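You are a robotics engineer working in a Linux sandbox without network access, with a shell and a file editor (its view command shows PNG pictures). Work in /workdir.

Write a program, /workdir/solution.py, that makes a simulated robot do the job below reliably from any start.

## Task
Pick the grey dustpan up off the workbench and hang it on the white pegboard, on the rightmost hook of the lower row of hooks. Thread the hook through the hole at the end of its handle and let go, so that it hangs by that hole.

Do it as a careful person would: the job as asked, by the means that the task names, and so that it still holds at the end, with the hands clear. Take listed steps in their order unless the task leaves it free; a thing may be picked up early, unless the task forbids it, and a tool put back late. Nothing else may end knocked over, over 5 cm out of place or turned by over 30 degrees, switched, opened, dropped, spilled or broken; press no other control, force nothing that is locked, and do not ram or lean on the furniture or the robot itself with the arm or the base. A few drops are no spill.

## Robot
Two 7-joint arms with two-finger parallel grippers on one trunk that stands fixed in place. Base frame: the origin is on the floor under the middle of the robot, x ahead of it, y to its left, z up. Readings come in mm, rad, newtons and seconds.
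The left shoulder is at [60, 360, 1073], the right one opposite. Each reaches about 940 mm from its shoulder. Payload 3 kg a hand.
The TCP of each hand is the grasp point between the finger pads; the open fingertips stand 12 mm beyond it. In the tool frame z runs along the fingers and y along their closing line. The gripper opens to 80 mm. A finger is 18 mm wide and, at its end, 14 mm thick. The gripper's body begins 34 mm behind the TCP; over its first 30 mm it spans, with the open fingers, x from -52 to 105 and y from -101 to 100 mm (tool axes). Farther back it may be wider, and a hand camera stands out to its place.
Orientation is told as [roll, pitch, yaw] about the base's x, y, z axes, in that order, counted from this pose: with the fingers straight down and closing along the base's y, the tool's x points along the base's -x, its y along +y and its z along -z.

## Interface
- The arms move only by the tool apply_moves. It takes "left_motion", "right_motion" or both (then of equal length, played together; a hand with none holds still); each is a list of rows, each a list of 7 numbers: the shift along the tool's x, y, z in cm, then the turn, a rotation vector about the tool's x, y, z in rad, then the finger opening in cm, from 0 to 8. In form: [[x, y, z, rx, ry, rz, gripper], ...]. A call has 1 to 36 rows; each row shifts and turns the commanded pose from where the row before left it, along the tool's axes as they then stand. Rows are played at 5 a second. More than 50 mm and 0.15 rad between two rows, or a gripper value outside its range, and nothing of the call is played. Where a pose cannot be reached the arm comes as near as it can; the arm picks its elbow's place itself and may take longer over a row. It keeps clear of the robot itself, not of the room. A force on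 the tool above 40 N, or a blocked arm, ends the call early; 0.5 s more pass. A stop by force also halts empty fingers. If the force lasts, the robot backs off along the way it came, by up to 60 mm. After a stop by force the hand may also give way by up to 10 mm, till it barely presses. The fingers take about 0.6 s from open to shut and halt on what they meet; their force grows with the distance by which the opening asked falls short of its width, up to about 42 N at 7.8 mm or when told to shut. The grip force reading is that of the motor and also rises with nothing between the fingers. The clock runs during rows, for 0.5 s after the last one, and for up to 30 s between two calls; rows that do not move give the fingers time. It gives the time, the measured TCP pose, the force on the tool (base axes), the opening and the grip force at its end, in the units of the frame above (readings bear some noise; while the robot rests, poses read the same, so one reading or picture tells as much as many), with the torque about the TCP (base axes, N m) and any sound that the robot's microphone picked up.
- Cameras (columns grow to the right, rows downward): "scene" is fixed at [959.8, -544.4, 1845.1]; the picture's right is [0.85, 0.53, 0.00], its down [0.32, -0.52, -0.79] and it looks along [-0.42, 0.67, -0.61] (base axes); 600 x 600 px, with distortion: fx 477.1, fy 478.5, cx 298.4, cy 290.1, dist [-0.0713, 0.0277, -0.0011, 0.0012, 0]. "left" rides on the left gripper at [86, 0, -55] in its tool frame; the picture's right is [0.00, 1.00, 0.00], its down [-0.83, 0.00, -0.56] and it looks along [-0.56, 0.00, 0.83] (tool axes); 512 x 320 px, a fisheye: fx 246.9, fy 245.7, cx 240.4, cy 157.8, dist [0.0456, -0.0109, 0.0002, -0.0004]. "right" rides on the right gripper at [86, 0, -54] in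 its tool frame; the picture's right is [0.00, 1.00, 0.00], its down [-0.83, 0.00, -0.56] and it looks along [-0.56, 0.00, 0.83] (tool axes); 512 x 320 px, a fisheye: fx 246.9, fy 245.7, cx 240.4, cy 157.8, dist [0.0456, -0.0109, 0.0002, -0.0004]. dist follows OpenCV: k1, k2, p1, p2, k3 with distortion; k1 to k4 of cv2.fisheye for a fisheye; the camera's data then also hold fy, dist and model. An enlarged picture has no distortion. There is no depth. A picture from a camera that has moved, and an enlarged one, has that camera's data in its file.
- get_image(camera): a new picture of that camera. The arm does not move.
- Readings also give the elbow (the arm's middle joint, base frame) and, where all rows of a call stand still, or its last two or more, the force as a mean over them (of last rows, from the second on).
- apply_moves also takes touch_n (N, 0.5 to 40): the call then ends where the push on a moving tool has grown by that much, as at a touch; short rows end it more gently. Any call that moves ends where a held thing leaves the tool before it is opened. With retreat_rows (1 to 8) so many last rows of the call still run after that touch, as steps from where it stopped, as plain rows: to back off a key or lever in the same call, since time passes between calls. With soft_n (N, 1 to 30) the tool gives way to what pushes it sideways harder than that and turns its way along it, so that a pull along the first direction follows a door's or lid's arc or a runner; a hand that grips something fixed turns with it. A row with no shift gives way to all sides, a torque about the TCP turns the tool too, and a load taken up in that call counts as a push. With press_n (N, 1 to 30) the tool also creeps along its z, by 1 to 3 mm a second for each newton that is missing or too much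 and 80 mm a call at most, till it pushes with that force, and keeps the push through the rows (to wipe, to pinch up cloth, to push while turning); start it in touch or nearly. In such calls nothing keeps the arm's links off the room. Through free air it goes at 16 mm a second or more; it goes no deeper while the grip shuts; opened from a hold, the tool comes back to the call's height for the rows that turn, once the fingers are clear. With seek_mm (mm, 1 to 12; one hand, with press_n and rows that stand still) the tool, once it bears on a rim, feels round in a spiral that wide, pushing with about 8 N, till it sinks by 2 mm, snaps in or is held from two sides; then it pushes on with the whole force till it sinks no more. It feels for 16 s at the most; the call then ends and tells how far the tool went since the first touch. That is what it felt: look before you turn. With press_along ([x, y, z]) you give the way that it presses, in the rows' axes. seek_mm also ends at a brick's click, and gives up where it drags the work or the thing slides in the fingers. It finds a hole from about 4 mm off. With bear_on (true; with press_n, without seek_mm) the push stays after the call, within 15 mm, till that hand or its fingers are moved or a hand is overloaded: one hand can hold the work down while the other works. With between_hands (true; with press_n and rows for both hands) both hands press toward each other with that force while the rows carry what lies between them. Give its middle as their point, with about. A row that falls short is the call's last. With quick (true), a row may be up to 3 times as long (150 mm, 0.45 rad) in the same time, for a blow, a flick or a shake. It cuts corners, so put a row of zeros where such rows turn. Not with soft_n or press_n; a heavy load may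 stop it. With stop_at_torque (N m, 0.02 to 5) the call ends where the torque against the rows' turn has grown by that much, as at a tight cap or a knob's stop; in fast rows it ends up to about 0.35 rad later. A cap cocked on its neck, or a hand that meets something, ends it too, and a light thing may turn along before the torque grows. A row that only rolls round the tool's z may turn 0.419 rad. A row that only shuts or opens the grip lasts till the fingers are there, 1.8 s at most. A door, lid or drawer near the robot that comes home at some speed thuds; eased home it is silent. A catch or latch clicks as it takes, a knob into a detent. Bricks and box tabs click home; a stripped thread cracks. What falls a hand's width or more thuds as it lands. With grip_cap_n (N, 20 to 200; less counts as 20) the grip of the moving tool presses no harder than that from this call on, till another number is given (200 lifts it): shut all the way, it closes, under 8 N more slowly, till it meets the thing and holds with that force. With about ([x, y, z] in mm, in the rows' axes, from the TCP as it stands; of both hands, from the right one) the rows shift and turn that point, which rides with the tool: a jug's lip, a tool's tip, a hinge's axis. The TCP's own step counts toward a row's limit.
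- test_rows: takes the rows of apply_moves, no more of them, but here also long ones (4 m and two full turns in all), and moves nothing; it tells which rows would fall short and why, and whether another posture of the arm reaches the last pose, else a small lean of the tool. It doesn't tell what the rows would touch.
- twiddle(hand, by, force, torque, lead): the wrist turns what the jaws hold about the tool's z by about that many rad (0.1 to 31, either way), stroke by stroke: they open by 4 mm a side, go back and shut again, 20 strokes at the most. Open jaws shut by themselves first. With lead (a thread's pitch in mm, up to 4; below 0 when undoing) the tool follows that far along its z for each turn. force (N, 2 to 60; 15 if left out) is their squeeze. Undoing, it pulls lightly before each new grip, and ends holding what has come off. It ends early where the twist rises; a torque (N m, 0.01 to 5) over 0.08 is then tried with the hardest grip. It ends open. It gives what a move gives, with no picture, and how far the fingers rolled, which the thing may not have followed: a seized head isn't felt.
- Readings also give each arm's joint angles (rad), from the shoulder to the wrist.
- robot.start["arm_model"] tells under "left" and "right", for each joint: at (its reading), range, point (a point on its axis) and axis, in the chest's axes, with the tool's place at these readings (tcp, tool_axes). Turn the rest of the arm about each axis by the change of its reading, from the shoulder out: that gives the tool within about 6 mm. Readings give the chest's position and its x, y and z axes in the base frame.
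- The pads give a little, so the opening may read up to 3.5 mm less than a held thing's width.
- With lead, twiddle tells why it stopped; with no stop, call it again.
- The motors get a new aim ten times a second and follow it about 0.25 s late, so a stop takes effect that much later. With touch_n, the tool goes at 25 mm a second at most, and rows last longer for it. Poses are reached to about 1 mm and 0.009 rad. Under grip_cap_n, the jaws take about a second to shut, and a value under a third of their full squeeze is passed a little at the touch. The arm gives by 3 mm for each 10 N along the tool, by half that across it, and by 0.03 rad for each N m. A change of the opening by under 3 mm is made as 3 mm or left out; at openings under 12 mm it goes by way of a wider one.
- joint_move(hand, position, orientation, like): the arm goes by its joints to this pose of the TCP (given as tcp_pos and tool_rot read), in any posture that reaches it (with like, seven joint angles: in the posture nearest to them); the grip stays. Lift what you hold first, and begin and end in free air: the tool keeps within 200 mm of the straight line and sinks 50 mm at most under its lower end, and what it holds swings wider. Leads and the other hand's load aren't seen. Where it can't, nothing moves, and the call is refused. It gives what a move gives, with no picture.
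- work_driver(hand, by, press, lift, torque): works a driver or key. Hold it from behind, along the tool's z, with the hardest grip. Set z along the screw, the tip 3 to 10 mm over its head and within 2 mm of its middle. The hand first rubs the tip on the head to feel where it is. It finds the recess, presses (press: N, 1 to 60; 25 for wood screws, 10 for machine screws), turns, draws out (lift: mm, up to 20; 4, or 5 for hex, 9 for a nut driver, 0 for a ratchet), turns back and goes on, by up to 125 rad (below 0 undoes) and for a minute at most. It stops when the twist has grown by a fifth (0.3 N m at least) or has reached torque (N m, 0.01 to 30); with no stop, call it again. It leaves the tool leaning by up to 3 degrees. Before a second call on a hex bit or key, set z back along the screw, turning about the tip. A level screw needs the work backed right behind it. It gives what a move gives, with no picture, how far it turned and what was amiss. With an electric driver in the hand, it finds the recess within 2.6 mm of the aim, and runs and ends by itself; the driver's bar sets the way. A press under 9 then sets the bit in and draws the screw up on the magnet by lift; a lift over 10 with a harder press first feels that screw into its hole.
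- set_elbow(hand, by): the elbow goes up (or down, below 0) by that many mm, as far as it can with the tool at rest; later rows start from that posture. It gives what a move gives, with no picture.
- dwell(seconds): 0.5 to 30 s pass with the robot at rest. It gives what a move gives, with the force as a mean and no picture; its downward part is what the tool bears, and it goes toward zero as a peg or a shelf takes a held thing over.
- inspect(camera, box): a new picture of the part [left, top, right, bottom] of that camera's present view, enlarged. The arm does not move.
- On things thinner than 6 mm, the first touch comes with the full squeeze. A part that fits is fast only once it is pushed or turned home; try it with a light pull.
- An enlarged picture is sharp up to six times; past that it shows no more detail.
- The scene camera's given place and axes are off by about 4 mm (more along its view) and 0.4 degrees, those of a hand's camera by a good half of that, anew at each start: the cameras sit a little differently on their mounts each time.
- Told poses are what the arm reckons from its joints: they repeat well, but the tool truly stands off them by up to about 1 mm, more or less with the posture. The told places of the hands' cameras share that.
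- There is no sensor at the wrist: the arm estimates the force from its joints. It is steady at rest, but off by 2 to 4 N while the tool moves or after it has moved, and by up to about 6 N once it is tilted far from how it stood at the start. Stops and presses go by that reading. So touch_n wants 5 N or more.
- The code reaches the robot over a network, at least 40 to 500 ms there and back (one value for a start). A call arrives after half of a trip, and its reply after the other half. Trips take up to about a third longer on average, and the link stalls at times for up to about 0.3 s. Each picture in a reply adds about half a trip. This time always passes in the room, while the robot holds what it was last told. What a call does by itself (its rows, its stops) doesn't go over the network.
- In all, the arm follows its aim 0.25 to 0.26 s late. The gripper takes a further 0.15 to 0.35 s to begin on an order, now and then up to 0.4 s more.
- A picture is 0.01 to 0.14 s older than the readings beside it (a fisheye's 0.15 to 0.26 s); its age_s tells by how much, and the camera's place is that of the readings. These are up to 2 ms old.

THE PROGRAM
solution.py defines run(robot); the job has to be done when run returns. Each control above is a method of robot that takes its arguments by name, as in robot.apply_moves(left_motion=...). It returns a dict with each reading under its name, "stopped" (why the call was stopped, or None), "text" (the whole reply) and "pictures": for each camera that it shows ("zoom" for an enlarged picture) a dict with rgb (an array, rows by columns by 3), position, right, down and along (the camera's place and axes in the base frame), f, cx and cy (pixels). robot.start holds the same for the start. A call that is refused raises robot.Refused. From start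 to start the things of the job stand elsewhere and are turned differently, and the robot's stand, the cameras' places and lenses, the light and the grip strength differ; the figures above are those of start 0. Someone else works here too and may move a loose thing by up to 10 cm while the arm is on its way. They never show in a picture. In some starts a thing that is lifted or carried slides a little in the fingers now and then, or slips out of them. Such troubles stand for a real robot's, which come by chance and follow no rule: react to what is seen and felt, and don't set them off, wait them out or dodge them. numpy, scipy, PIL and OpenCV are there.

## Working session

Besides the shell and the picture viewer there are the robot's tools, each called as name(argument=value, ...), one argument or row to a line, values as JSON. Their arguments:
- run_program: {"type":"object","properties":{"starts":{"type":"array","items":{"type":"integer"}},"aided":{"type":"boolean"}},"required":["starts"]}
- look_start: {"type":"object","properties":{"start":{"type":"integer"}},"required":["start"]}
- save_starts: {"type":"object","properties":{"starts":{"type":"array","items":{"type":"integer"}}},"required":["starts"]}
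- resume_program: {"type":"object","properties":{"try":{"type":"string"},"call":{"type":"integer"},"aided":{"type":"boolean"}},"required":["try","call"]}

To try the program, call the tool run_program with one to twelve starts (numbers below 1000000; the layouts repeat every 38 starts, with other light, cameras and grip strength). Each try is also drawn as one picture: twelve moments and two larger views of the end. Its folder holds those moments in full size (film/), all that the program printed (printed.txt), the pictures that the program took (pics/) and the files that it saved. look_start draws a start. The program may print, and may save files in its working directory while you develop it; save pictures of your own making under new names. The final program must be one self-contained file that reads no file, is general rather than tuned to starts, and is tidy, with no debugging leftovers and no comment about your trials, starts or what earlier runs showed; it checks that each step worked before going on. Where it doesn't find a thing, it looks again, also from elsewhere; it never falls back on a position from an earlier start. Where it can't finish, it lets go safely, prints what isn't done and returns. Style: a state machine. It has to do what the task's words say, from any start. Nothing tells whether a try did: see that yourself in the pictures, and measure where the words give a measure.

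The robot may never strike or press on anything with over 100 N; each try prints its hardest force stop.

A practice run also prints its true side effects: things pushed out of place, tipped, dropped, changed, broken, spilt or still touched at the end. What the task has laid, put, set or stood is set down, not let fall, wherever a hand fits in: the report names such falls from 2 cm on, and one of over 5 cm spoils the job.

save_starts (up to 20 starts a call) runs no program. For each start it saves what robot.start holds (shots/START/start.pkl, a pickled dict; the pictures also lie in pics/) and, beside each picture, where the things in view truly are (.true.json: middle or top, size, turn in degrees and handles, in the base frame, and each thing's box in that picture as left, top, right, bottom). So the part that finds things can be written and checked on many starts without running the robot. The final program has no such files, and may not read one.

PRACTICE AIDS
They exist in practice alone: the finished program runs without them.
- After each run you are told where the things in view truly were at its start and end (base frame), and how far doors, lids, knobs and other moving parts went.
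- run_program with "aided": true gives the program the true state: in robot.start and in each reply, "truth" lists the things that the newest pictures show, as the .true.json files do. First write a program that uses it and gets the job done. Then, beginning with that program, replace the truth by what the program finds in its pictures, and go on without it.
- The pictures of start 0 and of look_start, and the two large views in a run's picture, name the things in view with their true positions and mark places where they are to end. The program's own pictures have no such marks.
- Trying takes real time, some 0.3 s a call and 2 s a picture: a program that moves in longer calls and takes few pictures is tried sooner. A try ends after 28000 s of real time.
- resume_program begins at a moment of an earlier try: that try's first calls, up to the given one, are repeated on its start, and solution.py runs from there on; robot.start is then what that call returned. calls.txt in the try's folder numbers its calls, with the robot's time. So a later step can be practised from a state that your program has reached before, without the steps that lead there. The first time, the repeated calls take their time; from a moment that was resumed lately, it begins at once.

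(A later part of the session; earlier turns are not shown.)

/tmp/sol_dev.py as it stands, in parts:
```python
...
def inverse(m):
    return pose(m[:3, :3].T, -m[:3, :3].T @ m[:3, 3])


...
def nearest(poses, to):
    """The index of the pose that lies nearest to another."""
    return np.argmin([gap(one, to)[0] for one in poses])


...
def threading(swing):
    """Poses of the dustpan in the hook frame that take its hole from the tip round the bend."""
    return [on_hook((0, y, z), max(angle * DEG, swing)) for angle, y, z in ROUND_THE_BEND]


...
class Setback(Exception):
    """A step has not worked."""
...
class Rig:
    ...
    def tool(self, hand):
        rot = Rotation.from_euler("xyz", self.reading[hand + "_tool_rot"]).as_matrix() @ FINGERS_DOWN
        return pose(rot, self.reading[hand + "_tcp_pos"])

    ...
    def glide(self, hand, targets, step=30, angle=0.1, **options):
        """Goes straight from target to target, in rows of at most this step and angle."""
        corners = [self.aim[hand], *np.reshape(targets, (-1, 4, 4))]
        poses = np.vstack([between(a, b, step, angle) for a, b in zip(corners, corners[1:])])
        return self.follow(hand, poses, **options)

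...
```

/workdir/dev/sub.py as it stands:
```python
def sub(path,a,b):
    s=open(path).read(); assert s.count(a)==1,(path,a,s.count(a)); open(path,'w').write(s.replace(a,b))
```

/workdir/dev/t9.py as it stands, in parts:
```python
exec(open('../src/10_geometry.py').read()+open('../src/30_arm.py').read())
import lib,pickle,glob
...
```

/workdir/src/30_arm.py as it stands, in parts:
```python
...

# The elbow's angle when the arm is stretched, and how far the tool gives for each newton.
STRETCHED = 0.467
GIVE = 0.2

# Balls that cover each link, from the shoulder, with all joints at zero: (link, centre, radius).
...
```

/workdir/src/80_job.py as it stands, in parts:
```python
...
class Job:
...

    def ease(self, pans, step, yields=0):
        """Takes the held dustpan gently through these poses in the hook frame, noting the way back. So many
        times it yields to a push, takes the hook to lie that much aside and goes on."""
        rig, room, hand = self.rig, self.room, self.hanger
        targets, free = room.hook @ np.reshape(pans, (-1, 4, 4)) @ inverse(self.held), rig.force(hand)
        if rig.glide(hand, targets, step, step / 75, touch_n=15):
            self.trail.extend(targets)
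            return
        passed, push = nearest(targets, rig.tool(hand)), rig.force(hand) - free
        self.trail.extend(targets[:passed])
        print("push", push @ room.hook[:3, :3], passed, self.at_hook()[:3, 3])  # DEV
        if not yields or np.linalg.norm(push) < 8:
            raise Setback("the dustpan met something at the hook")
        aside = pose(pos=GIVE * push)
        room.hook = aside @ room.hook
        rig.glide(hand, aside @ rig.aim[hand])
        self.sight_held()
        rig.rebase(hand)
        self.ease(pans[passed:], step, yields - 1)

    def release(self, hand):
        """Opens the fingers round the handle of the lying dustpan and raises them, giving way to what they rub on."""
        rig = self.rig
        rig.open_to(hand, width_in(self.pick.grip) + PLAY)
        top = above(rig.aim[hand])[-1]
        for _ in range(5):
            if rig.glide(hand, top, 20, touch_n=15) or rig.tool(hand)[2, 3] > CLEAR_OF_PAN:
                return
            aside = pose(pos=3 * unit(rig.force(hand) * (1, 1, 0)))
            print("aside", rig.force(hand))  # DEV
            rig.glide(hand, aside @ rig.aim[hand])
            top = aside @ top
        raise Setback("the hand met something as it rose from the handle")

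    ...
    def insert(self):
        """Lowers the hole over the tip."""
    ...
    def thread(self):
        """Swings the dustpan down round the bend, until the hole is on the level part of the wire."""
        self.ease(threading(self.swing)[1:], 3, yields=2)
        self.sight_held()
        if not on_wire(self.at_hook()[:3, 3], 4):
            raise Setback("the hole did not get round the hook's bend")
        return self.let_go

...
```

```bash
cd /workdir && python3 - <<'E'
import sys; sys.path.insert(0,'dev')
from sub import sub
p='src/80_job.py'
s=open(p).read()
a=s.index("    def ease(self, pans, step, yields=0):"); b=s.index("    def release(self, hand):")
s=s[:a]+'''    def ease(self, pans, step):
        """Takes the held dustpan gently through these poses in the hook frame, noting the way back."""
        rig, hand = self.rig, self.hanger
        targets = self.room.hook @ np.reshape(pans, (-1, 4, 4)) @ inverse(self.held)
        if not rig.glide(hand, targets, step, step / 75, touch_n=15):
            self.trail.extend(targets[:nearest(targets, rig.tool(hand))])
            raise Setback("the dustpan met something at the hook")
        self.trail.extend(targets)

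'''+s[b:]
s=s.replace("self.ease(threading(self.swing)[1:], 3, yields=2)","self.ease(threading(self.swing)[1:], 3)")
open(p,'w').write(s)
sub('src/30_arm.py','''# The elbow's angle when the arm is stretched, and how far the tool gives for each newton.
STRETCHED = 0.467
GIVE = 0.2
''','''# The elbow's angle when the arm is stretched.
STRETCHED = 0.467
''')
E
grep -n GIVE src/*; dev/build.sh; cd dev; (OMP_NUM_THREADS=1 timeout 3000 python3 t27.py $(seq 0 37) > /tmp/t27_all.txt 2>&1 &) ; cat ../src/50_camera.py ../src/55_edges.py
```

```text
# ------------------------------------------------------------------ pictures

HAND_EYE = pose(orthonormal(np.array([[0, 1, 0], [-0.83, 0, -0.56], [-0.56, 0, 0.83]]).T), (86, 0, -55))


class View:
    """One picture with its camera. The camera's x is the picture's right and its z the line of sight."""

    def __init__(self, picture, cover=np.zeros((0, 4)), mount_error=np.eye(4)):
        self.cover = cover
        self.rgb = np.asarray(picture["rgb"], np.float32)
        self.size = np.array(self.rgb.shape[1::-1])
        self.free = np.ones(self.rgb.shape[:2] + (1,), np.float32)
        axes = np.array([picture["right"], picture["down"], picture["along"]], float)
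        self.pose = pose(orthonormal(axes.T), picture["position"]) @ mount_error
        self.focal = np.array([picture["f"], picture.get("fy") or picture["f"]])
        self.centre = np.array([picture["cx"], picture["cy"]])
        self.fisheye = picture.get("model") == "fisheye"
        self.dist = np.zeros(5) if picture.get("dist") is None else np.array(picture["dist"], float)

    @property
    def place(self):
        return self.pose[:3, 3]

    @cached_property
    def slopes(self):
        return slopes(self.rgb, 1.3) * self.free

    def masked(self, free):
        """The same picture, of which only the pixels marked as free count."""
        view = copy.copy(self)
        view.free = free[..., None].astype(np.float32)
        view.slopes = self.slopes * view.free
        return view

    def hides(self, points):
        """Whether a part of the robot stands between the camera and each of the points."""
        sight = np.asarray(points, float) - self.place
        length = np.linalg.norm(sight, axis=-1, keepdims=True)
        centres = self.cover[:, :3] - self.place
        along = sight / length @ centres.T
        return ((along > 0) & (along < length)
                & ((centres ** 2).sum(1) - along ** 2 < self.cover[:, 3] ** 2)).any(-1)

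    def project(self, points):
        local = (np.asarray(points, float) - self.place) @ self.pose[:3, :3]
        across, depth = local[..., :2], local[..., 2:]
        if self.fisheye:
            radius = np.linalg.norm(across, axis=-1, keepdims=True) + 1e-9
            angle = np.minimum(np.arctan2(radius, depth), 1.7)
            flat = across / radius * angle * np.polyval([*self.dist[3::-1], 1], angle ** 2)
        else:
            flat = np.where(depth > 1, across / np.maximum(depth, 1), 30.0)
            if self.dist.any():
                k1, k2, p1, p2, k3 = self.dist
                x, y = flat[..., :1], flat[..., 1:]
                square = np.minimum(x * x + y * y, 2)
                flat = (flat * np.polyval([k3, k2, k1, 1], square) + 2 * flat * (p1 * y + p2 * x)
                        + square * (p2, p1))
        return flat * self.focal + self.centre

    def rays(self, pixels):
        pixels = np.ascontiguousarray(pixels, float).reshape(-1, 1, 2)
        matrix = np.array([[self.focal[0], 0, self.centre[0]], [0, self.focal[1], self.centre[1]], [0, 0, 1]])
        undistort = cv2.fisheye.undistortPoints if self.fisheye else cv2.undistortPoints
        flat = undistort(pixels, matrix, self.dist).reshape(-1, 2)
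        return unit(np.c_[flat, np.ones(len(flat))] @ self.pose[:3, :3].T)

    def inside(self, pixels, margin=1):
        return ((pixels >= margin) & (pixels <= self.size - 1 - margin)).all(-1)

    def shows(self, points, margin=1):
        return self.inside(self.project(points), margin)


def sample(image, pixels):
    """The image's values at pixels, in an array of their shape."""
    flat = pixels.reshape(-1, 2).astype(np.float32)
    padded = np.resize(flat, (len(flat) // 1024 + 1, 1024, 2))
    values = cv2.remap(image, padded, None, cv2.INTER_LINEAR, borderMode=cv2.BORDER_REPLICATE)
    return values.reshape(-1, *image.shape[2:])[:len(flat)].reshape(pixels.shape[:-1] + image.shape[2:])


def looking_at(target, place, up):
    """The tool's pose that has its camera at place, facing target, with the camera's side toward up."""
    along = unit(np.asarray(target, float) - place)
    right = unit(np.cross(along, up))
    return pose(np.array([right, np.cross(along, right), along]).T, place) @ inverse(HAND_EYE)


# ------------------------------------------------------------------ fitting outlines to pictures

def edge(corners, step, facing=(0, 0, 0), radii=0.0):
    """Short pieces along a line: both ends' place and radii, and the side it can be seen from."""
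    corners = np.asarray(corners, float)
    knots = np.c_[corners, np.broadcast_to(radii, corners.shape)]
    pieces = []
    for a, b in zip(knots, knots[1:]):
        ends = np.linspace(a, b, 1 + max(1, round(np.linalg.norm(b - a) / step)))
        pieces.append(np.c_[ends[:-1], ends[1:], np.tile(facing, (len(ends) - 1, 1))])
    return np.vstack(pieces)


def tube(corners, radii, step):
    """Both sides of a round bar."""
    return np.vstack([edge(corners, step, radii=side * np.asarray(radii)) for side in (1, -1)])


def seen_from(outline, place):
    """Both ends of each piece as a camera at place sees them, and whether the piece faces it."""
    ends = outline[:, :12].reshape(-1, 2, 6)
    centres, radii = ends[..., :3], ends[..., 3:]
    sight = centres[:, 0] - place
    stretched = radii * unit(np.cross(centres[:, 1] - centres[:, 0], sight))[:, None]
    return centres + np.abs(radii) * unit(stretched), (outline[:, 12:] * sight).sum(1) <= 0


def drawn(outline, view, frame):
    """The pieces' middles and normals in the picture, and which of them are in view."""
    ends, facing = seen_from(outline, apply(inverse(frame), view.place))
    pixels = view.project(apply(frame, ends))
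    middles, along = pixels.mean(1), pixels[:, 1] - pixels[:, 0]
    shown = (facing & view.inside(middles, 4) & (sample(view.free, middles)[:, 0] > 0.5)
             & ~view.hides(apply(frame, ends[:, 0])))
    return middles, unit(along)[:, ::-1] * (1, -1), shown


def slopes(rgb, blur):
    """The doubled direction of the edge at each pixel, scaled by its strength, and that strength."""
    smooth = cv2.GaussianBlur(np.log(rgb + 8), (0, 0), blur)
    dx, dy = (cv2.Sobel(smooth, -1, *order, scale=blur / 8) for order in ((1, 0), (0, 1)))
    return np.dstack([(dx * dx - dy * dy).mean(2), (2 * dx * dy).mean(2), (dx * dx + dy * dy).mean(2)])


FAINT_EDGE = 0.012


def edge_field(field, tolerance):
    """Like the directions of slopes, but all clear edges count alike, and so do near misses."""
    return cv2.GaussianBlur(field[..., :2] / (field[..., 2:] + FAINT_EDGE ** 2), (0, 0), tolerance)


def doubled(normals):
    """Unit vectors at twice the angle, which are the same for both senses of a direction."""
    return np.stack([normals[..., 0] ** 2 - normals[..., 1] ** 2, 2 * normals[..., 0] * normals[..., 1]], -1)


def nearest_edges(view, middles, normals, reach):
    """For each piece, the offset of the likeliest edge that runs like it, and how clear that is (0 to 1)."""
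    offsets = np.arange(-np.ceil(2 * reach + 1), np.ceil(2 * reach + 1) + 0.1, 0.5)
    field = sample(view.slopes, middles[:, None] + offsets[:, None] * normals[:, None])
    along = (field[..., :2] * doubled(normals)[:, None]).sum(-1)
    strength = np.sqrt(np.maximum(along, 0))
    clear = np.maximum(along / (field[..., 2] + FAINT_EDGE ** 2), 0) ** 2
    before, here, after = strength[:, :-2], strength[:, 1:-1], strength[:, 2:]
    worth = ((here >= before) & (here > after)) * clear[:, 1:-1] * np.exp(-0.5 * (offsets[1:-1] / reach) ** 2)
    best = np.arange(len(middles)), (worth * here ** 0.3).argmax(1)
    fine = 0.25 * (after - before)[best] / np.maximum((2 * here - before - after)[best], 1e-9)
    return offsets[1:-1][best[1]] + np.clip(fine, -0.25, 0.25), worth[best]


def fit_outline(outline, views, frames, spread, reaches, start=None):
    """Finds the parameters for which frames(parameters), one for each view, lay the outline on the
    pictures' edges. spread is how far each may lie from zero, reaches how far to look for edges, in mm,
    round by round. Gives the parameters and, for each view, the share of the outline that is met."""
    spread = np.asarray(spread, float)
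    values = np.zeros(len(spread)) if start is None else np.array(start, float)
    for reach in reaches:
        now = frames(values)
        nudged = [frames(values + 0.01 * change) for change in np.diag(spread)]
        rows, wanted, weights, shares = [], [], [], []
        for i, view in enumerate(views):
            middles, normals, shown = drawn(outline, view, now[i])
            if shown.sum() < 5:
                shares.append(0.0)
                continue
            part, middles, normals = outline[shown], middles[shown], normals[shown]
            per_mm = view.focal[0] / np.median(np.linalg.norm(apply(now[i], part[:, :3]) - view.place, axis=1))
            pixels = max(reach * per_mm, 1.2)
            offsets, worth = nearest_edges(view, middles, normals, pixels)
            ends = seen_from(part, apply(inverse(now[i]), view.place))[0]
            moved = np.array([view.project(apply(other[i], ends)).mean(1) for other in nudged]) - middles
            rows.append((moved * normals).sum(-1).T * 100 / pixels)
            wanted.append(offsets / pixels)
            weights.append(worth)
            shares.append(worth.mean())
        if not rows:
            break
        rows, wanted, weights = np.vstack(rows), np.concatenate(wanted), np.concatenate(weights)
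        step = np.zeros(len(spread))
        for scale in (2, 1, 0.5):
            heavy = rows.T * weights / (1 + ((wanted - rows @ step) / scale) ** 2)
            step = np.linalg.solve(heavy @ rows + np.eye(len(spread)), heavy @ wanted - values / spread)
        values = values + step * spread
    return values, np.array(shares)


def share_met(outline, view, frame, reach):
    """The share of the outline that lies within reach of the picture's edges."""
    return fit_outline(outline, [view], lambda _: [frame], [1], [reach])[1][0]


def best_shift(outline, view, frame, reach, pitch, depths=(0,)):
    """The shift of frame, up to reach across the line of sight and by one of depths along it, that
    lays the outline best on the picture's edges."""
    middle = apply(frame, outline[:, :3].mean(0))
    per_mm = view.focal[0] / np.linalg.norm(middle - view.place)
    field = edge_field(view.slopes, 0.7 * pitch * per_mm)
    steps = np.arange(-reach, reach + pitch / 2, pitch)
    across = lattice(steps, steps, [0]) @ view.pose[:3, :3].T
    best = (-np.inf, np.zeros(3))
    for depth in depths:
        deeper = depth * unit(middle - view.place)
        middles, normals, shown = drawn(outline, view, pose(pos=deeper) @ frame)
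        slides = view.project(middle + deeper + across) - view.project(middle + deeper)
        scores = (sample(field, slides[:, None] + middles[shown]) * doubled(normals[shown])).sum((1, 2))
        best = max(best, (scores.max(), deeper + across[scores.argmax()]), key=lambda found: found[0])
    return best[1]


def likeliest(outline, views, frames, tolerance):
    """The one of frames that lays the outline best on the pictures' edges, give or take so many mm."""
    frames = np.reshape(frames, (-1, 4, 4))
    middle = pose(orthonormal(frames[:, :3, :3].mean(0)), frames[:, :3, 3].mean(0))
    scores = np.zeros(len(frames))
    for view in views:
        ends, facing = seen_from(outline, apply(inverse(middle), view.place))
        ends = ends[facing & ~view.hides(apply(middle, ends[:, 0]))]
        field = edge_field(view.slopes, tolerance * view.focal[0] / np.linalg.norm(middle[:3, 3] - view.place))
        for batch in np.array_split(np.arange(len(frames)), len(frames) // 500 + 1):
            pixels = view.project(ends @ frames[batch, None, :3, :3].swapaxes(2, 3) + frames[batch, None, None, :3, 3])
            middles, along = pixels.mean(2), unit(pixels[:, :, 1] - pixels[:, :, 0])
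            scores[batch] -= ((sample(field, middles) * doubled(along)).sum(-1) * view.inside(middles, 4)).sum(1)
    return frames[scores.argmax()]


def nudge(values):
    """A small motion: a shift and, if given, a rotation vector."""
    return pose(Rotation.from_rotvec(values[3:6]).as_matrix() if len(values) > 3 else None, values[:3])
```

```bash
cd /workdir && cat src/60_find.py
```

```text
# ------------------------------------------------------------------ outlines of the things

def handle_outline(step):
    xs, halves = np.array([(13.2, 2.25), (8.2, 9.0), (5.5, 10.15), (0, 10.3), (-25, 11.1), (-55, 11.7),
                           (-85, 11.75), (-110, 11.0)]).T
    return tube(np.outer(xs, (1, 0, HANDLE_SLOPE)), np.outer(halves, (0, 1, 1.05)), step)


def ring(radius, height, sides):
    angles = np.linspace(0, 2 * np.pi, sides + 1)
    return np.c_[radius * np.cos(angles), radius * np.sin(angles), np.full(sides + 1, height)]


def hole_outline():
    return np.vstack([edge(ring(HOLE, HOLE_DEPTH / 2, 20), 2),
                      edge([(-5.6, 4.5, 7.5), (-5.6, -4.5, 7.5), (5.1, -4.5, 7.5), (5.1, 4.5, 7.5),
                            (-5.6, 4.5, 7.5)], 2)])


def tray_outline(step):
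    parts = [edge([(x, -120, PAN_FLOOR + z), (x, 120, PAN_FLOOR + z)], step)
             for x, z in ((PAN_LIP, 1), (PAN_RUBBER, 3))]
    for side in (1, -1):
        y = side * PAN_HALF
        parts += [edge([(PAN_BACK, y, PAN_RIM), (-163, y, PAN_RIM), (-315, y, -45)], step),
                  edge([(PAN_BACK, side * 15, -4), (PAN_BACK, y, -4)], step),
                  edge([(PAN_BACK, y, PAN_FLOOR), (-315, y, PAN_FLOOR)], step, (0, side, 0)),
                  edge([(PAN_BACK, side * 15, PAN_FLOOR), (PAN_BACK, y, PAN_FLOOR)], step, X),
                  edge([(PAN_BACK, y, PAN_FLOOR), (PAN_BACK, y, PAN_RIM)], step, (1, side, 0))]
    return np.vstack(parts)


def hook_outline():
    parts = [edge([(-29, 82.3, -8.8), (-29, 82.3, 18.3), (6.7, 82.3, 18.3), (6.7, 82.3, -8.8), (-29, 82.3, -8.8)], 3.5)]
    for bend in (0 * X, -PRONG_GAP * X):
        parts += [tube([bend + 0.15 * TIP, bend + 0.95 * TIP], WIRE, 1.5),
                  tube([bend + 0.05 * ROOT, bend + 0.9 * ROOT], WIRE, 3),
                  edge([bend + TIP - 1.2 * X, bend + TIP + 1.2 * X], 1.2, -TIP),
                  edge(bend + apply(on_hook(TIP, 0, 0), ring(WIRE, 0, 6)), 0.8, TIP)]
    return np.vstack(parts)


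PAN_FROM_AFAR = np.vstack([handle_outline(5), tray_outline(7)])
PAN_FROM_CLOSE = np.vstack([handle_outline(2), hole_outline(), tray_outline(5)])
HANDLE_END = PAN_FROM_CLOSE[PAN_FROM_CLOSE[:, 0] > -45]
HANDLE_EYE = PAN_FROM_CLOSE[PAN_FROM_CLOSE[:, 0] > -7]
HOOK_OUTLINE = hook_outline()


# ------------------------------------------------------------------ finding the pegboard and its hooks

PEG_PITCH = 25.4


def peg_holes(view):
    """Dark dots that have a dot at the same distance above and below: their rays, and how near
    they are (one over the level distance), going by the pitch of a pegboard."""
    grey = np.log(view.rgb.mean(2) + 8)
    response = np.max([cv2.GaussianBlur(grey, (0, 0), 2.2 * size) - cv2.GaussianBlur(grey, (0, 0), size)
                       for size in (1.4, 2.4)], 0)
    response = cv2.GaussianBlur(response, (0, 0), 1)
    peaks = np.argwhere((response > 0.025) & (response == ndimage.maximum_filter(response, 7)))[:, ::-1]
    peaks = peaks[view.inside(peaks, 4)]
    if len(peaks) < 30:
        return np.zeros((0, 3)), np.zeros(0)
    rays = view.rays(peaks)
    rays /= np.linalg.norm(rays[:, :2], axis=1, keepdims=True)
    steps = rays[spatial.cKDTree(rays).query(rays, 9)[1][:, 1:]] - rays[:, None]
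    upright = np.linalg.norm(steps[..., :2], axis=2) < 0.15 * np.abs(steps[..., 2])
    up, down = (np.where(upright & (sign * steps[..., 2] > 0), sign * steps[..., 2], 9).min(1) for sign in (1, -1))
    even = (up + down < 1) & (np.abs(up - down) < 0.1 * (up + down))
    return rays[even], (up + down)[even] / 2 / PEG_PITCH


def find_board(views):
    """The board's frame, at the lowest and rightmost of its holes in view, and its width and height."""
    rays, nearness = map(np.concatenate, zip(*map(peg_holes, views)))
    if len(rays) < 60:
        return None
    pairs = np.random.default_rng(0).integers(len(rays), size=(300, 2))
    planes = (np.linalg.pinv(rays[pairs, :2]) @ nearness[pairs, None])[..., 0]
    plane = planes[(np.abs(planes @ rays[:, :2].T / nearness - 1) < 0.05).sum(1).argmax()]
    for _ in range(5):
        on_board = np.abs(rays[:, :2] @ plane / nearness - 1) < 0.08
        plane = np.linalg.lstsq(rays[on_board, :2], nearness[on_board], rcond=None)[0]
    inward = unit([*plane, 0])
    frame = pose(np.array([np.cross(inward, Z), inward, Z]).T, views[0].place + inward / np.linalg.norm(plane))
    holes = apply(inverse(frame), views[0].place + rays[on_board] / (rays[on_board, :2] @ plane)[:, None])
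    cells = np.unique(np.round(holes / PEG_PITCH), axis=0)
    holes = holes[spatial.cKDTree(cells).query_ball_point(holes / PEG_PITCH, 2.6, return_length=True) >= 7]
    if len(holes) < 60:
        return None
    low, high = np.sort(holes, axis=0)[[2, -3]]
    return frame @ shift(high[0], 0, low[2] - PEG_PITCH), high[0] - low[0], high[2] - low[2]


def off_pattern(views, board, xs, zs):
    """The board's face, squared up, less what repeats from hole to hole."""
    points = apply(board, lattice(xs, [0], zs)).reshape(len(xs), len(zs), 3)
    period = round(PEG_PITCH / (xs[1] - xs[0]))
    face, sharpest = np.zeros(points.shape[:2], np.float32), 0
    for view in views:
        pixels = view.project(points)
        grey = sample(np.log(view.rgb.mean(2) + 8), pixels)
        pattern = np.median([np.roll(grey, (i * period, j * period), (0, 1))
                             for i in (-1, 0, 1) for j in (-1, 0, 1) if i or j], 0)
        sharpness = view.focal[0] * view.inside(pixels) * (0.5 + view.inside(pixels, 25))
        face = np.where(sharpness > sharpest, grey - pattern, face)
        sharpest = np.maximum(sharpest, sharpness)
    return cv2.GaussianBlur(face, (0, 0), 0.8)


def find_prongs(board, size, views):
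    """Wires that stand out of the board and turn up at the end, seen from one place as lines darker
    than both their sides. Gives their bends' places in the board's frame."""
    cell = PEG_PITCH / 20
    xs, zs = np.arange(-size[0] - 100, 150, cell), np.arange(-100, size[1] + 150, cell)
    face = off_pattern(views, board, xs, zs)
    bends = lattice(xs[(xs > -size[0]) & (xs < 20)], [-HOOK_OUT], zs[(zs > 0) & (zs < size[1])])
    wire = np.vstack([np.outer((1, 0.75, 0.5, 0.25), TIP), np.outer(np.linspace(0, 0.8, 9), ROOT)])
    eye = apply(inverse(board), views[0].place)
    sight = bends[:, None] + wire - eye
    pixels = ((eye - sight * eye[1] / sight[..., 1:2])[..., ::-2] - (zs[0], xs[0])) / cell
    along = np.diff(pixels, axis=1)
    middles, aside = pixels[:, 1:] - along / 2, unit(along)[..., ::-1] * (1, -1) * 2.4 * WIRE / cell
    darker = np.minimum(sample(face, middles + aside), sample(face, middles - aside)) - sample(face, middles)
    line = np.clip(darker / 0.12, -0.5, 1)
    score = np.minimum(line[:, :4].mean(1), line[:, 4:].mean(1)).reshape(len(np.unique(bends[:, 0])), -1)
    score = cv2.GaussianBlur(score, (0, 0), 0.7)
    return bends[((score == ndimage.maximum_filter(score, 11)) & (score > 0.48)).ravel()]


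def last_of_lowest_row(prongs):
    """The rightmost prong of the lowest row, a row being two hooks or more at one height."""
    for height in np.sort(prongs[:, 2]):
        row = prongs[np.abs(prongs[:, 2] - height) < 20]
        if np.ptp(row[:, 0]) > 4 * PRONG_GAP:
            return row[row[:, 0].argmax()]
    return None


def fit_hook(hook, views):
    """The hook's frame and the error of the camera's mount, from close views, or None."""
    def frames(values):
        moved = hook @ shift(*values[:3]) @ turn(Z, values[3])
        return [pose(pos=own) @ view.pose @ inverse(nudge(values[4:10])) @ inverse(view.pose) @ moved
                for view, own in zip(views, values[10:].reshape(-1, 3))]

    def misses(values, places):
        return np.concatenate([values / spread] + [(frame[:3, 3] - place) @ view.pose[:3, :3] * (3, 3, 0.3)
                                                   for frame, place, view in zip(frames(values), places, views)])

    spread = np.array([20, 20, 20, 0.02] + [2] * 3 + [0.004] * 3 + [0.5] * 3 * len(views))
    values, fits = np.zeros(len(spread)), []
    for search in ((28, 1.0, (-16, -8, 0, 8, 16)), (7, 0.5, (-3, 0, 3)), (4, 0.4, (0,))):
        places = [frame[:3, 3] + best_shift(HOOK_OUTLINE, view, frame, *search)
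                  for view, frame in zip(views, frames(values))]
        start = optimize.least_squares(misses, values, x_scale=spread, loss="soft_l1", args=(places,)).x
        fits.append(fit_outline(HOOK_OUTLINE, views, frames, spread, (1, 0.8, 0.6, 0.5, 0.4, 0.4), start))
        values, shares = max(fits, key=lambda fit: fit[1].sum())
    print("hook", shares, values)  # DEV
    if shares.min() < 0.45 or np.abs(values / spread).max() > 4:
        return None
    return hook @ shift(*values[:3]) @ turn(Z, values[3]), nudge(values[4:10])


# ------------------------------------------------------------------ finding what stands on the bench

def on_bench(x, y, yaw, height=0.0):
    return shift(x, y, BENCH_TOP + height) @ turn(Z, yaw)


def find_drill(views):
    """The drill's frame, from where the pictures show its green paint, or None."""
    rng = np.random.default_rng(0)
    origins, rays, painted = [], [], []
    for view in views:
        red, green, blue = np.moveaxis(cv2.GaussianBlur(view.rgb, (0, 0), 0.8) + 3, 2, 0)
        paint = ndimage.binary_opening(green > 1.035 * np.maximum(red, blue), iterations=2)
        if paint.sum() < 150:
            continue
        pixels = np.argwhere(ndimage.distance_transform_edt(~paint) < 25)[:, ::-1]
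        pixels = pixels[rng.integers(len(pixels), size=int(np.clip(paint.sum(), 0, 3000)))]
        own = view.rays(pixels)
        down_to_head = max(view.place[2] - BENCH_TOP - DRILL_GREEN[1][5], 0) / np.maximum(-own[:, 2], 1e-6)
        kept = (view.place[0] + down_to_head * own[:, 0] > 150) & ~view.hides(view.place + 600 * own)
        origins.append(np.tile(view.place, (kept.sum(), 1)))
        rays.append(own[kept])
        painted.append(paint[pixels[kept, 1], pixels[kept, 0]])
    if sum(part.sum() for part in painted) < 100:
        return None
    order = rng.permutation(sum(map(len, rays)))
    origins, rays, painted = (np.concatenate(part)[order] for part in (origins, rays, painted))
    boxes = np.array(DRILL_GREEN + DRILL_GREY, np.float32).reshape(-1, 3, 2)

    def agreement(places, count):
        """For each place (x, y, yaw), the overlap of the paint with what would show there."""
        cos, sin = np.cos(places[:, 2:]), np.sin(places[:, 2:])
        x, y = origins[:count, 0] - places[:, :1], origins[:count, 1] - places[:, 1:2]
        dx, dy, dz = rays[:count].T
        starts = cos * x + sin * y, cos * y - sin * x, origins[None, :count, 2] - BENCH_TOP
        heads = cos * dx + sin * dy, cos * dy - sin * dx, dz[None]
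        enter, leave = 0, np.inf
        for axis in range(3):
            low, high = ((boxes[:, axis, end, None, None] - starts[axis].astype(np.float32))
                         / (heads[axis] + 1e-9).astype(np.float32) for end in (0, 1))
            enter, leave = np.maximum(enter, np.minimum(low, high)), np.minimum(leave, np.maximum(low, high))
        hit = np.where(enter < leave, enter, np.inf)
        shows = hit[:2].min(0) < hit[2:].min(0)
        return (shows & painted[:count]).sum(1) / (shows | painted[:count]).sum(1)

    places = lattice(np.arange(200, 1300, 50), np.arange(-1000, 1000, 50), np.arange(0, 360, 30) * DEG)
    places = places[np.argsort(-agreement(places, 250))[:40]]
    for spread, count, keep in ((25, 400, 20), (16, 700, 10), (10, 1500, 6), (6, 3000, 4), (3, 6000, 3), (2, 6000, 3)):
        jitter = rng.normal(size=(20 * len(places), 3)) * (spread, spread, spread / 130)
        places = np.vstack([places, np.repeat(places, 20, 0) + jitter])
        scores = agreement(places, count)
        places = places[np.argsort(-scores)[:keep]]
    print("drill", scores.max())  # DEV
    return on_bench(*places[0]) if scores.max() > 0.45 else None


def bare_wood(view, points):
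    """Which points of a level grid on the bench look like wood, and which like its well-lit top."""
    pixels = view.project(points)
    red, green, blue = np.moveaxis(sample(cv2.GaussianBlur(view.rgb, (0, 0), 1) + 3, pixels), 2, 0)
    wood = view.inside(pixels) & (red > 1.35 * blue) & (green > 1.2 * blue) & (red < 1.6 * green)
    return wood, wood & (green > 0.8 * np.percentile(green[wood], 65) if wood.any() else False)


def in_sight(view, points, things):
    """Which points on the bench the view shows clear of the robot and of these things (frame and boxes)."""
    rays = points + np.multiply.outer(np.arange(20, 500, 30) / (view.place[2] - BENCH_TOP), view.place - points)
    clear = [box_distance(apply(inverse(frame), rays), boxes).min(0) > 15 for frame, boxes in things]
    return np.all([view.shows(points), ~view.hides(points), *clear], 0)


def map_bench(views, points, covered, things):
    """For a level grid that runs along the wall: where the bench is, and where something lies on it, apart
    from what is known to cover it. Unlike the shelf under it, the top looks like wood from every side."""
    places = np.array([view.place for view in views])
    sides = (spatial.distance.cdist(places, places) < 150).argmax(1)
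    masks = np.array([(*bare_wood(view, points), in_sight(view, points, things)) for view in views])
    wood, top, seen = np.moveaxis([masks[sides == side].any(0) for side in np.unique(sides)], 1, 0)
    denied = (seen & ~wood)[wood.sum((1, 2)) > 300].any(0)
    top = ndimage.binary_opening((top.sum(0) >= 2) & ~denied, np.ones((4, 4)))
    bench = np.zeros(covered.shape, bool)
    if top.any():
        patches = ndimage.label(top | ndimage.binary_dilation(covered, iterations=6))[0]
        own = patches == np.bincount(patches[top]).argmax()
        bench[ndimage.find_objects((top & own).astype(int))[0]] = True
    return bench, ndimage.binary_opening(bench & ~covered & ~wood.any(0), np.ones((4, 4)))


# ------------------------------------------------------------------ finding the dustpan

def pan_guesses(views, count):
    """Likely frames of a dustpan that lies on the bench: where its edges, level by level, match the
    pictures as seen from straight above."""
    cell, corner, size = 4.0, np.array([0.0, -900.0]), (288, 432)
    xs, ys = (corner[i] + np.arange(2 * size[i]) * cell / 2 - cell / 4 for i in (0, 1))
    levels = np.array([PAN_FLOOR + 2, -25, -4])
    spectra = []
    for level in levels:
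        points = lattice(xs, ys, [BENCH_TOP - PAN_FLOOR + level]).reshape(len(xs), len(ys), 3)
        total = 0
        for view in views:
            pixels = view.project(points)
            field = edge_field(slopes(sample(view.rgb, pixels), 1.0), 1.5) * view.inside(pixels, 3)[..., None]
            total = total + cv2.resize(field, size[::-1], interpolation=cv2.INTER_AREA)
        spectra.append(np.fft.fft2(-total[..., 0] + 1j * total[..., 1]))
    ends = seen_from(PAN_FROM_AFAR[~PAN_FROM_AFAR[:, 12:].any(1)], 1e4 * Z)[0] + PAN_MIDDLE
    level_of = np.abs(ends[:, 0, 2:] - levels).argmin(1)
    yaws = np.arange(0, 360, 3) * DEG
    scores = []
    for yaw in yaws:
        turned = apply(turn(Z, yaw), ends)[..., :2]
        cells = np.round(turned.mean(1) / cell).astype(int)
        normals = doubled(unit(turned[:, 1] - turned[:, 0])) @ (-1, -1j)
        stencils = np.zeros((len(levels), *size), np.complex64)
        np.add.at(stencils, (level_of, cells[:, 0], cells[:, 1]), normals)
        scores.append(np.fft.ifft2((spectra * np.fft.fft2(stencils).conj()).sum(0)).real)
    scores = np.array(scores)
    peaks = np.argwhere(scores == ndimage.maximum_filter(scores, (5, 7, 7), mode="wrap"))
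    peaks = peaks[np.argsort(-scores[tuple(peaks.T)])[:count]]
    return [on_bench(*(corner + cell * peak[1:]), yaws[peak[0]], -PAN_FLOOR) @ pose(pos=PAN_MIDDLE) for peak in peaks]


def looks_like_pan(view, pan):
    """Whether the tray is grey and the rubber lip darker than it."""
    colours = []
    for xs in ((-190, -225, -260), (-297, -312)):
        points = apply(pan, lattice(xs, np.linspace(-80, 80, 7), [PAN_FLOOR + 3]))
        points = points[view.shows(points) & ~view.hides(points)]
        if len(points) < 5:
            return False
        colours.append(np.median(sample(view.rgb, view.project(points)), 0))
    tray, lip = colours
    return np.ptp(tray) < 0.3 * tray.max() and lip.sum() < 0.85 * tray.sum()


def fit_lying_pan(pan, views, outline, reaches):
    """Refines the frame of a dustpan that lies flat. Gives it and the share of its outline that is met."""
    def frames(values):
        return [pan @ shift(*values[:3]) @ turn(Z, values[3])] * len(views)

    values, shares = fit_outline(outline, views, frames, (15, 15, 3, 0.1), reaches)
    return frames(values)[0], shares


def fit_propped_pan(flat, views, tilt):
    """Like fit_lying_pan, for a dustpan near the flat one whose handle or back rests on something."""
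    steps, middle = np.arange(-24, 25, 4), pose(pos=-PAN_MIDDLE)
    guesses = [flat @ pose(pos=step) @ on_lip(tilt) for step in lattice(steps, steps, [0])]
    start = likeliest(PAN_FROM_AFAR, views, guesses, 2.5)

    def frames(values):
        return [start @ middle @ nudge(values) @ inverse(middle)] * len(views)

    values, shares = fit_outline(PAN_FROM_AFAR, views, frames, (15, 15, 4, 0.05, 0.05, 0.1), (5, 4, 3, 2, 2))
    return frames(values)[0], shares


def find_pan(views):
    """The frame of the dustpan on the bench, or None."""
    found = [fit_lying_pan(guess, views, PAN_FROM_AFAR, (5, 4, 3, 2, 2)) for guess in pan_guesses(views, 6)]
    found = [(pan, shares) for pan, shares in found if any(looks_like_pan(view, pan) for view in views)]
    print([s for _, s in found])  # DEV
    if not found:
        return None
    flat = max(found, key=lambda fit: fit[1].sum())
    propped = max((fit_propped_pan(flat[0], views, tilt * DEG) for tilt in range(3, 16, 3)),
                  key=lambda fit: fit[1].sum())
    print("propped", propped[1], propped[1].sum() - flat[1].sum(), gap(flat[0], propped[0]), propped[0][2, :2] / DEG)  # DEV
    pan, shares = propped if propped[1].sum() > flat[1].sum() + 0.25 else flat
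    return pan if shares.max() > 0.45 else None


def sight_pan(pan, views):
    """The frame of the lying dustpan from close by, or None if it is no longer near the given one."""
    steps = np.arange(-15, 16, 3)
    start = likeliest(PAN_FROM_CLOSE, views, [pan @ pose(pos=step) for step in lattice(steps, steps, [0])], 1.5)
    pan, shares = fit_lying_pan(start, views, PAN_FROM_CLOSE, (3, 2, 1.5, 1, 0.7, 0.7))
    print("lying", shares, share_met(HANDLE_EYE, views[-1], pan, 0.7))  # DEV
    return pan if shares.mean() + share_met(HANDLE_EYE, views[-1], pan, 0.7) > 0.85 else None


def fit_hanging_pan(hook, views):
    """The dustpan's frame if it hangs by its hole on the hook's right prong, else None."""
    fits = []
    for parts in np.linspace(0.04, 0.9, 16).reshape(4, 4):
        start = likeliest(PAN_FROM_CLOSE, views, [
            hook @ on_hook(ROOT * part, swing, aside) @ turn(X, twist) for part in parts
            for swing, aside, twist in lattice([51, 55, 59], [1, 4, 7], range(-15, 16, 5)) * DEG], 2)
        values, shares = fit_outline(PAN_FROM_CLOSE, views, lambda v: [start @ nudge(v)] * len(views),
                                     (5, 5, 5, 0.15, 0.08, 0.08), (4, 3, 2, 1.5, 1, 0.8, 0.8))
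        fits.append((shares.mean(), start @ nudge(values)))
    share, pan = max(fits, key=lambda fit: fit[0])
    print("hanging", np.array([f[0] for f in fits]), apply(inverse(hook), pan[:3, 3]), pan[2, :3])  # DEV
    return pan if share > 0.47 and on_wire(apply(inverse(hook), pan[:3, 3]), 6) else None


def fit_held_pan(held, tool, views):
    """The dustpan's frame in the tool's, given where it was last. None if it isn't between the fingers."""
    def fit(start):
        values, shares = fit_outline(PAN_FROM_CLOSE, views, lambda v: [tool @ nudge(v) @ start] * len(views),
                                     (8, 2, 8, 0.04, 0.15, 0.03), (2, 1.5, 1, 0.7, 0.5, 0.4))
        found = nudge(values) @ start
        return found, min(share_met(HANDLE_END, views[-1], tool @ found, 0.4), 1.3 * shares.mean())

    fits = [fit(held)]
    if fits[0][1] < 0.65:
        leaning = np.array([inverse(grip_on_handle(0, lean)) for lean in np.arange(-30, 48, 0.75) * DEG])
        for alongs in np.arange(32, 92).reshape(4, -1):
            slid = [shift(along, aside, along * HANDLE_SLOPE) for along in alongs for aside in (-0.8, 0, 0.8)]
            fits.append(fit(inverse(tool) @ likeliest(HANDLE_END, views, tool @ leaning[:, None] @ slid, 0.5)))
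    found, share = max(fits, key=lambda pair: pair[1])
    print("held", share)  # DEV
    return found if share > 0.45 else None


def past_handle(view, pan):
    """The view less what the handle covers: what is left lies beside it or shows through its hole."""
    def filled(points):
        corners = cv2.convexHull(np.round(view.project(apply(pan, points))).astype(np.int32))
        return cv2.fillConvexPoly(np.zeros(view.rgb.shape[:2], np.uint8), corners, 1)

    sides = seen_from(HANDLE_END, apply(inverse(pan), view.place))[0].reshape(-1, 3)
    through = filled(ring(HOLE, HOLE_DEPTH / 2, 20)) & filled(ring(HOLE, -HOLE_DEPTH / 2, 20))
    return view.masked(ndimage.binary_erosion(through | ~filled(sides) & 1, iterations=5))


def sight_hook(hook, view, pan, reach):
    """The hook's frame as it shows past the held dustpan, within reach of where it was, or None."""
    view = past_handle(view, pan)
    start = best_shift(HOOK_OUTLINE, view, hook, reach, 0.3, (-reach / 4, 0, reach / 4)) @ view.pose[:3, :3]

    def frames(values):
        return [pose(pos=view.pose[:3, :3] @ (start + values)) @ hook]

    values, shares = fit_outline(HOOK_OUTLINE, [view], frames, (1, 1, 0.5), (0.5, 0.4, 0.3, 0.3))
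    print("sight", shares, start, values)  # DEV
    return frames(values)[0] if shares[0] > 0.2 else None
```

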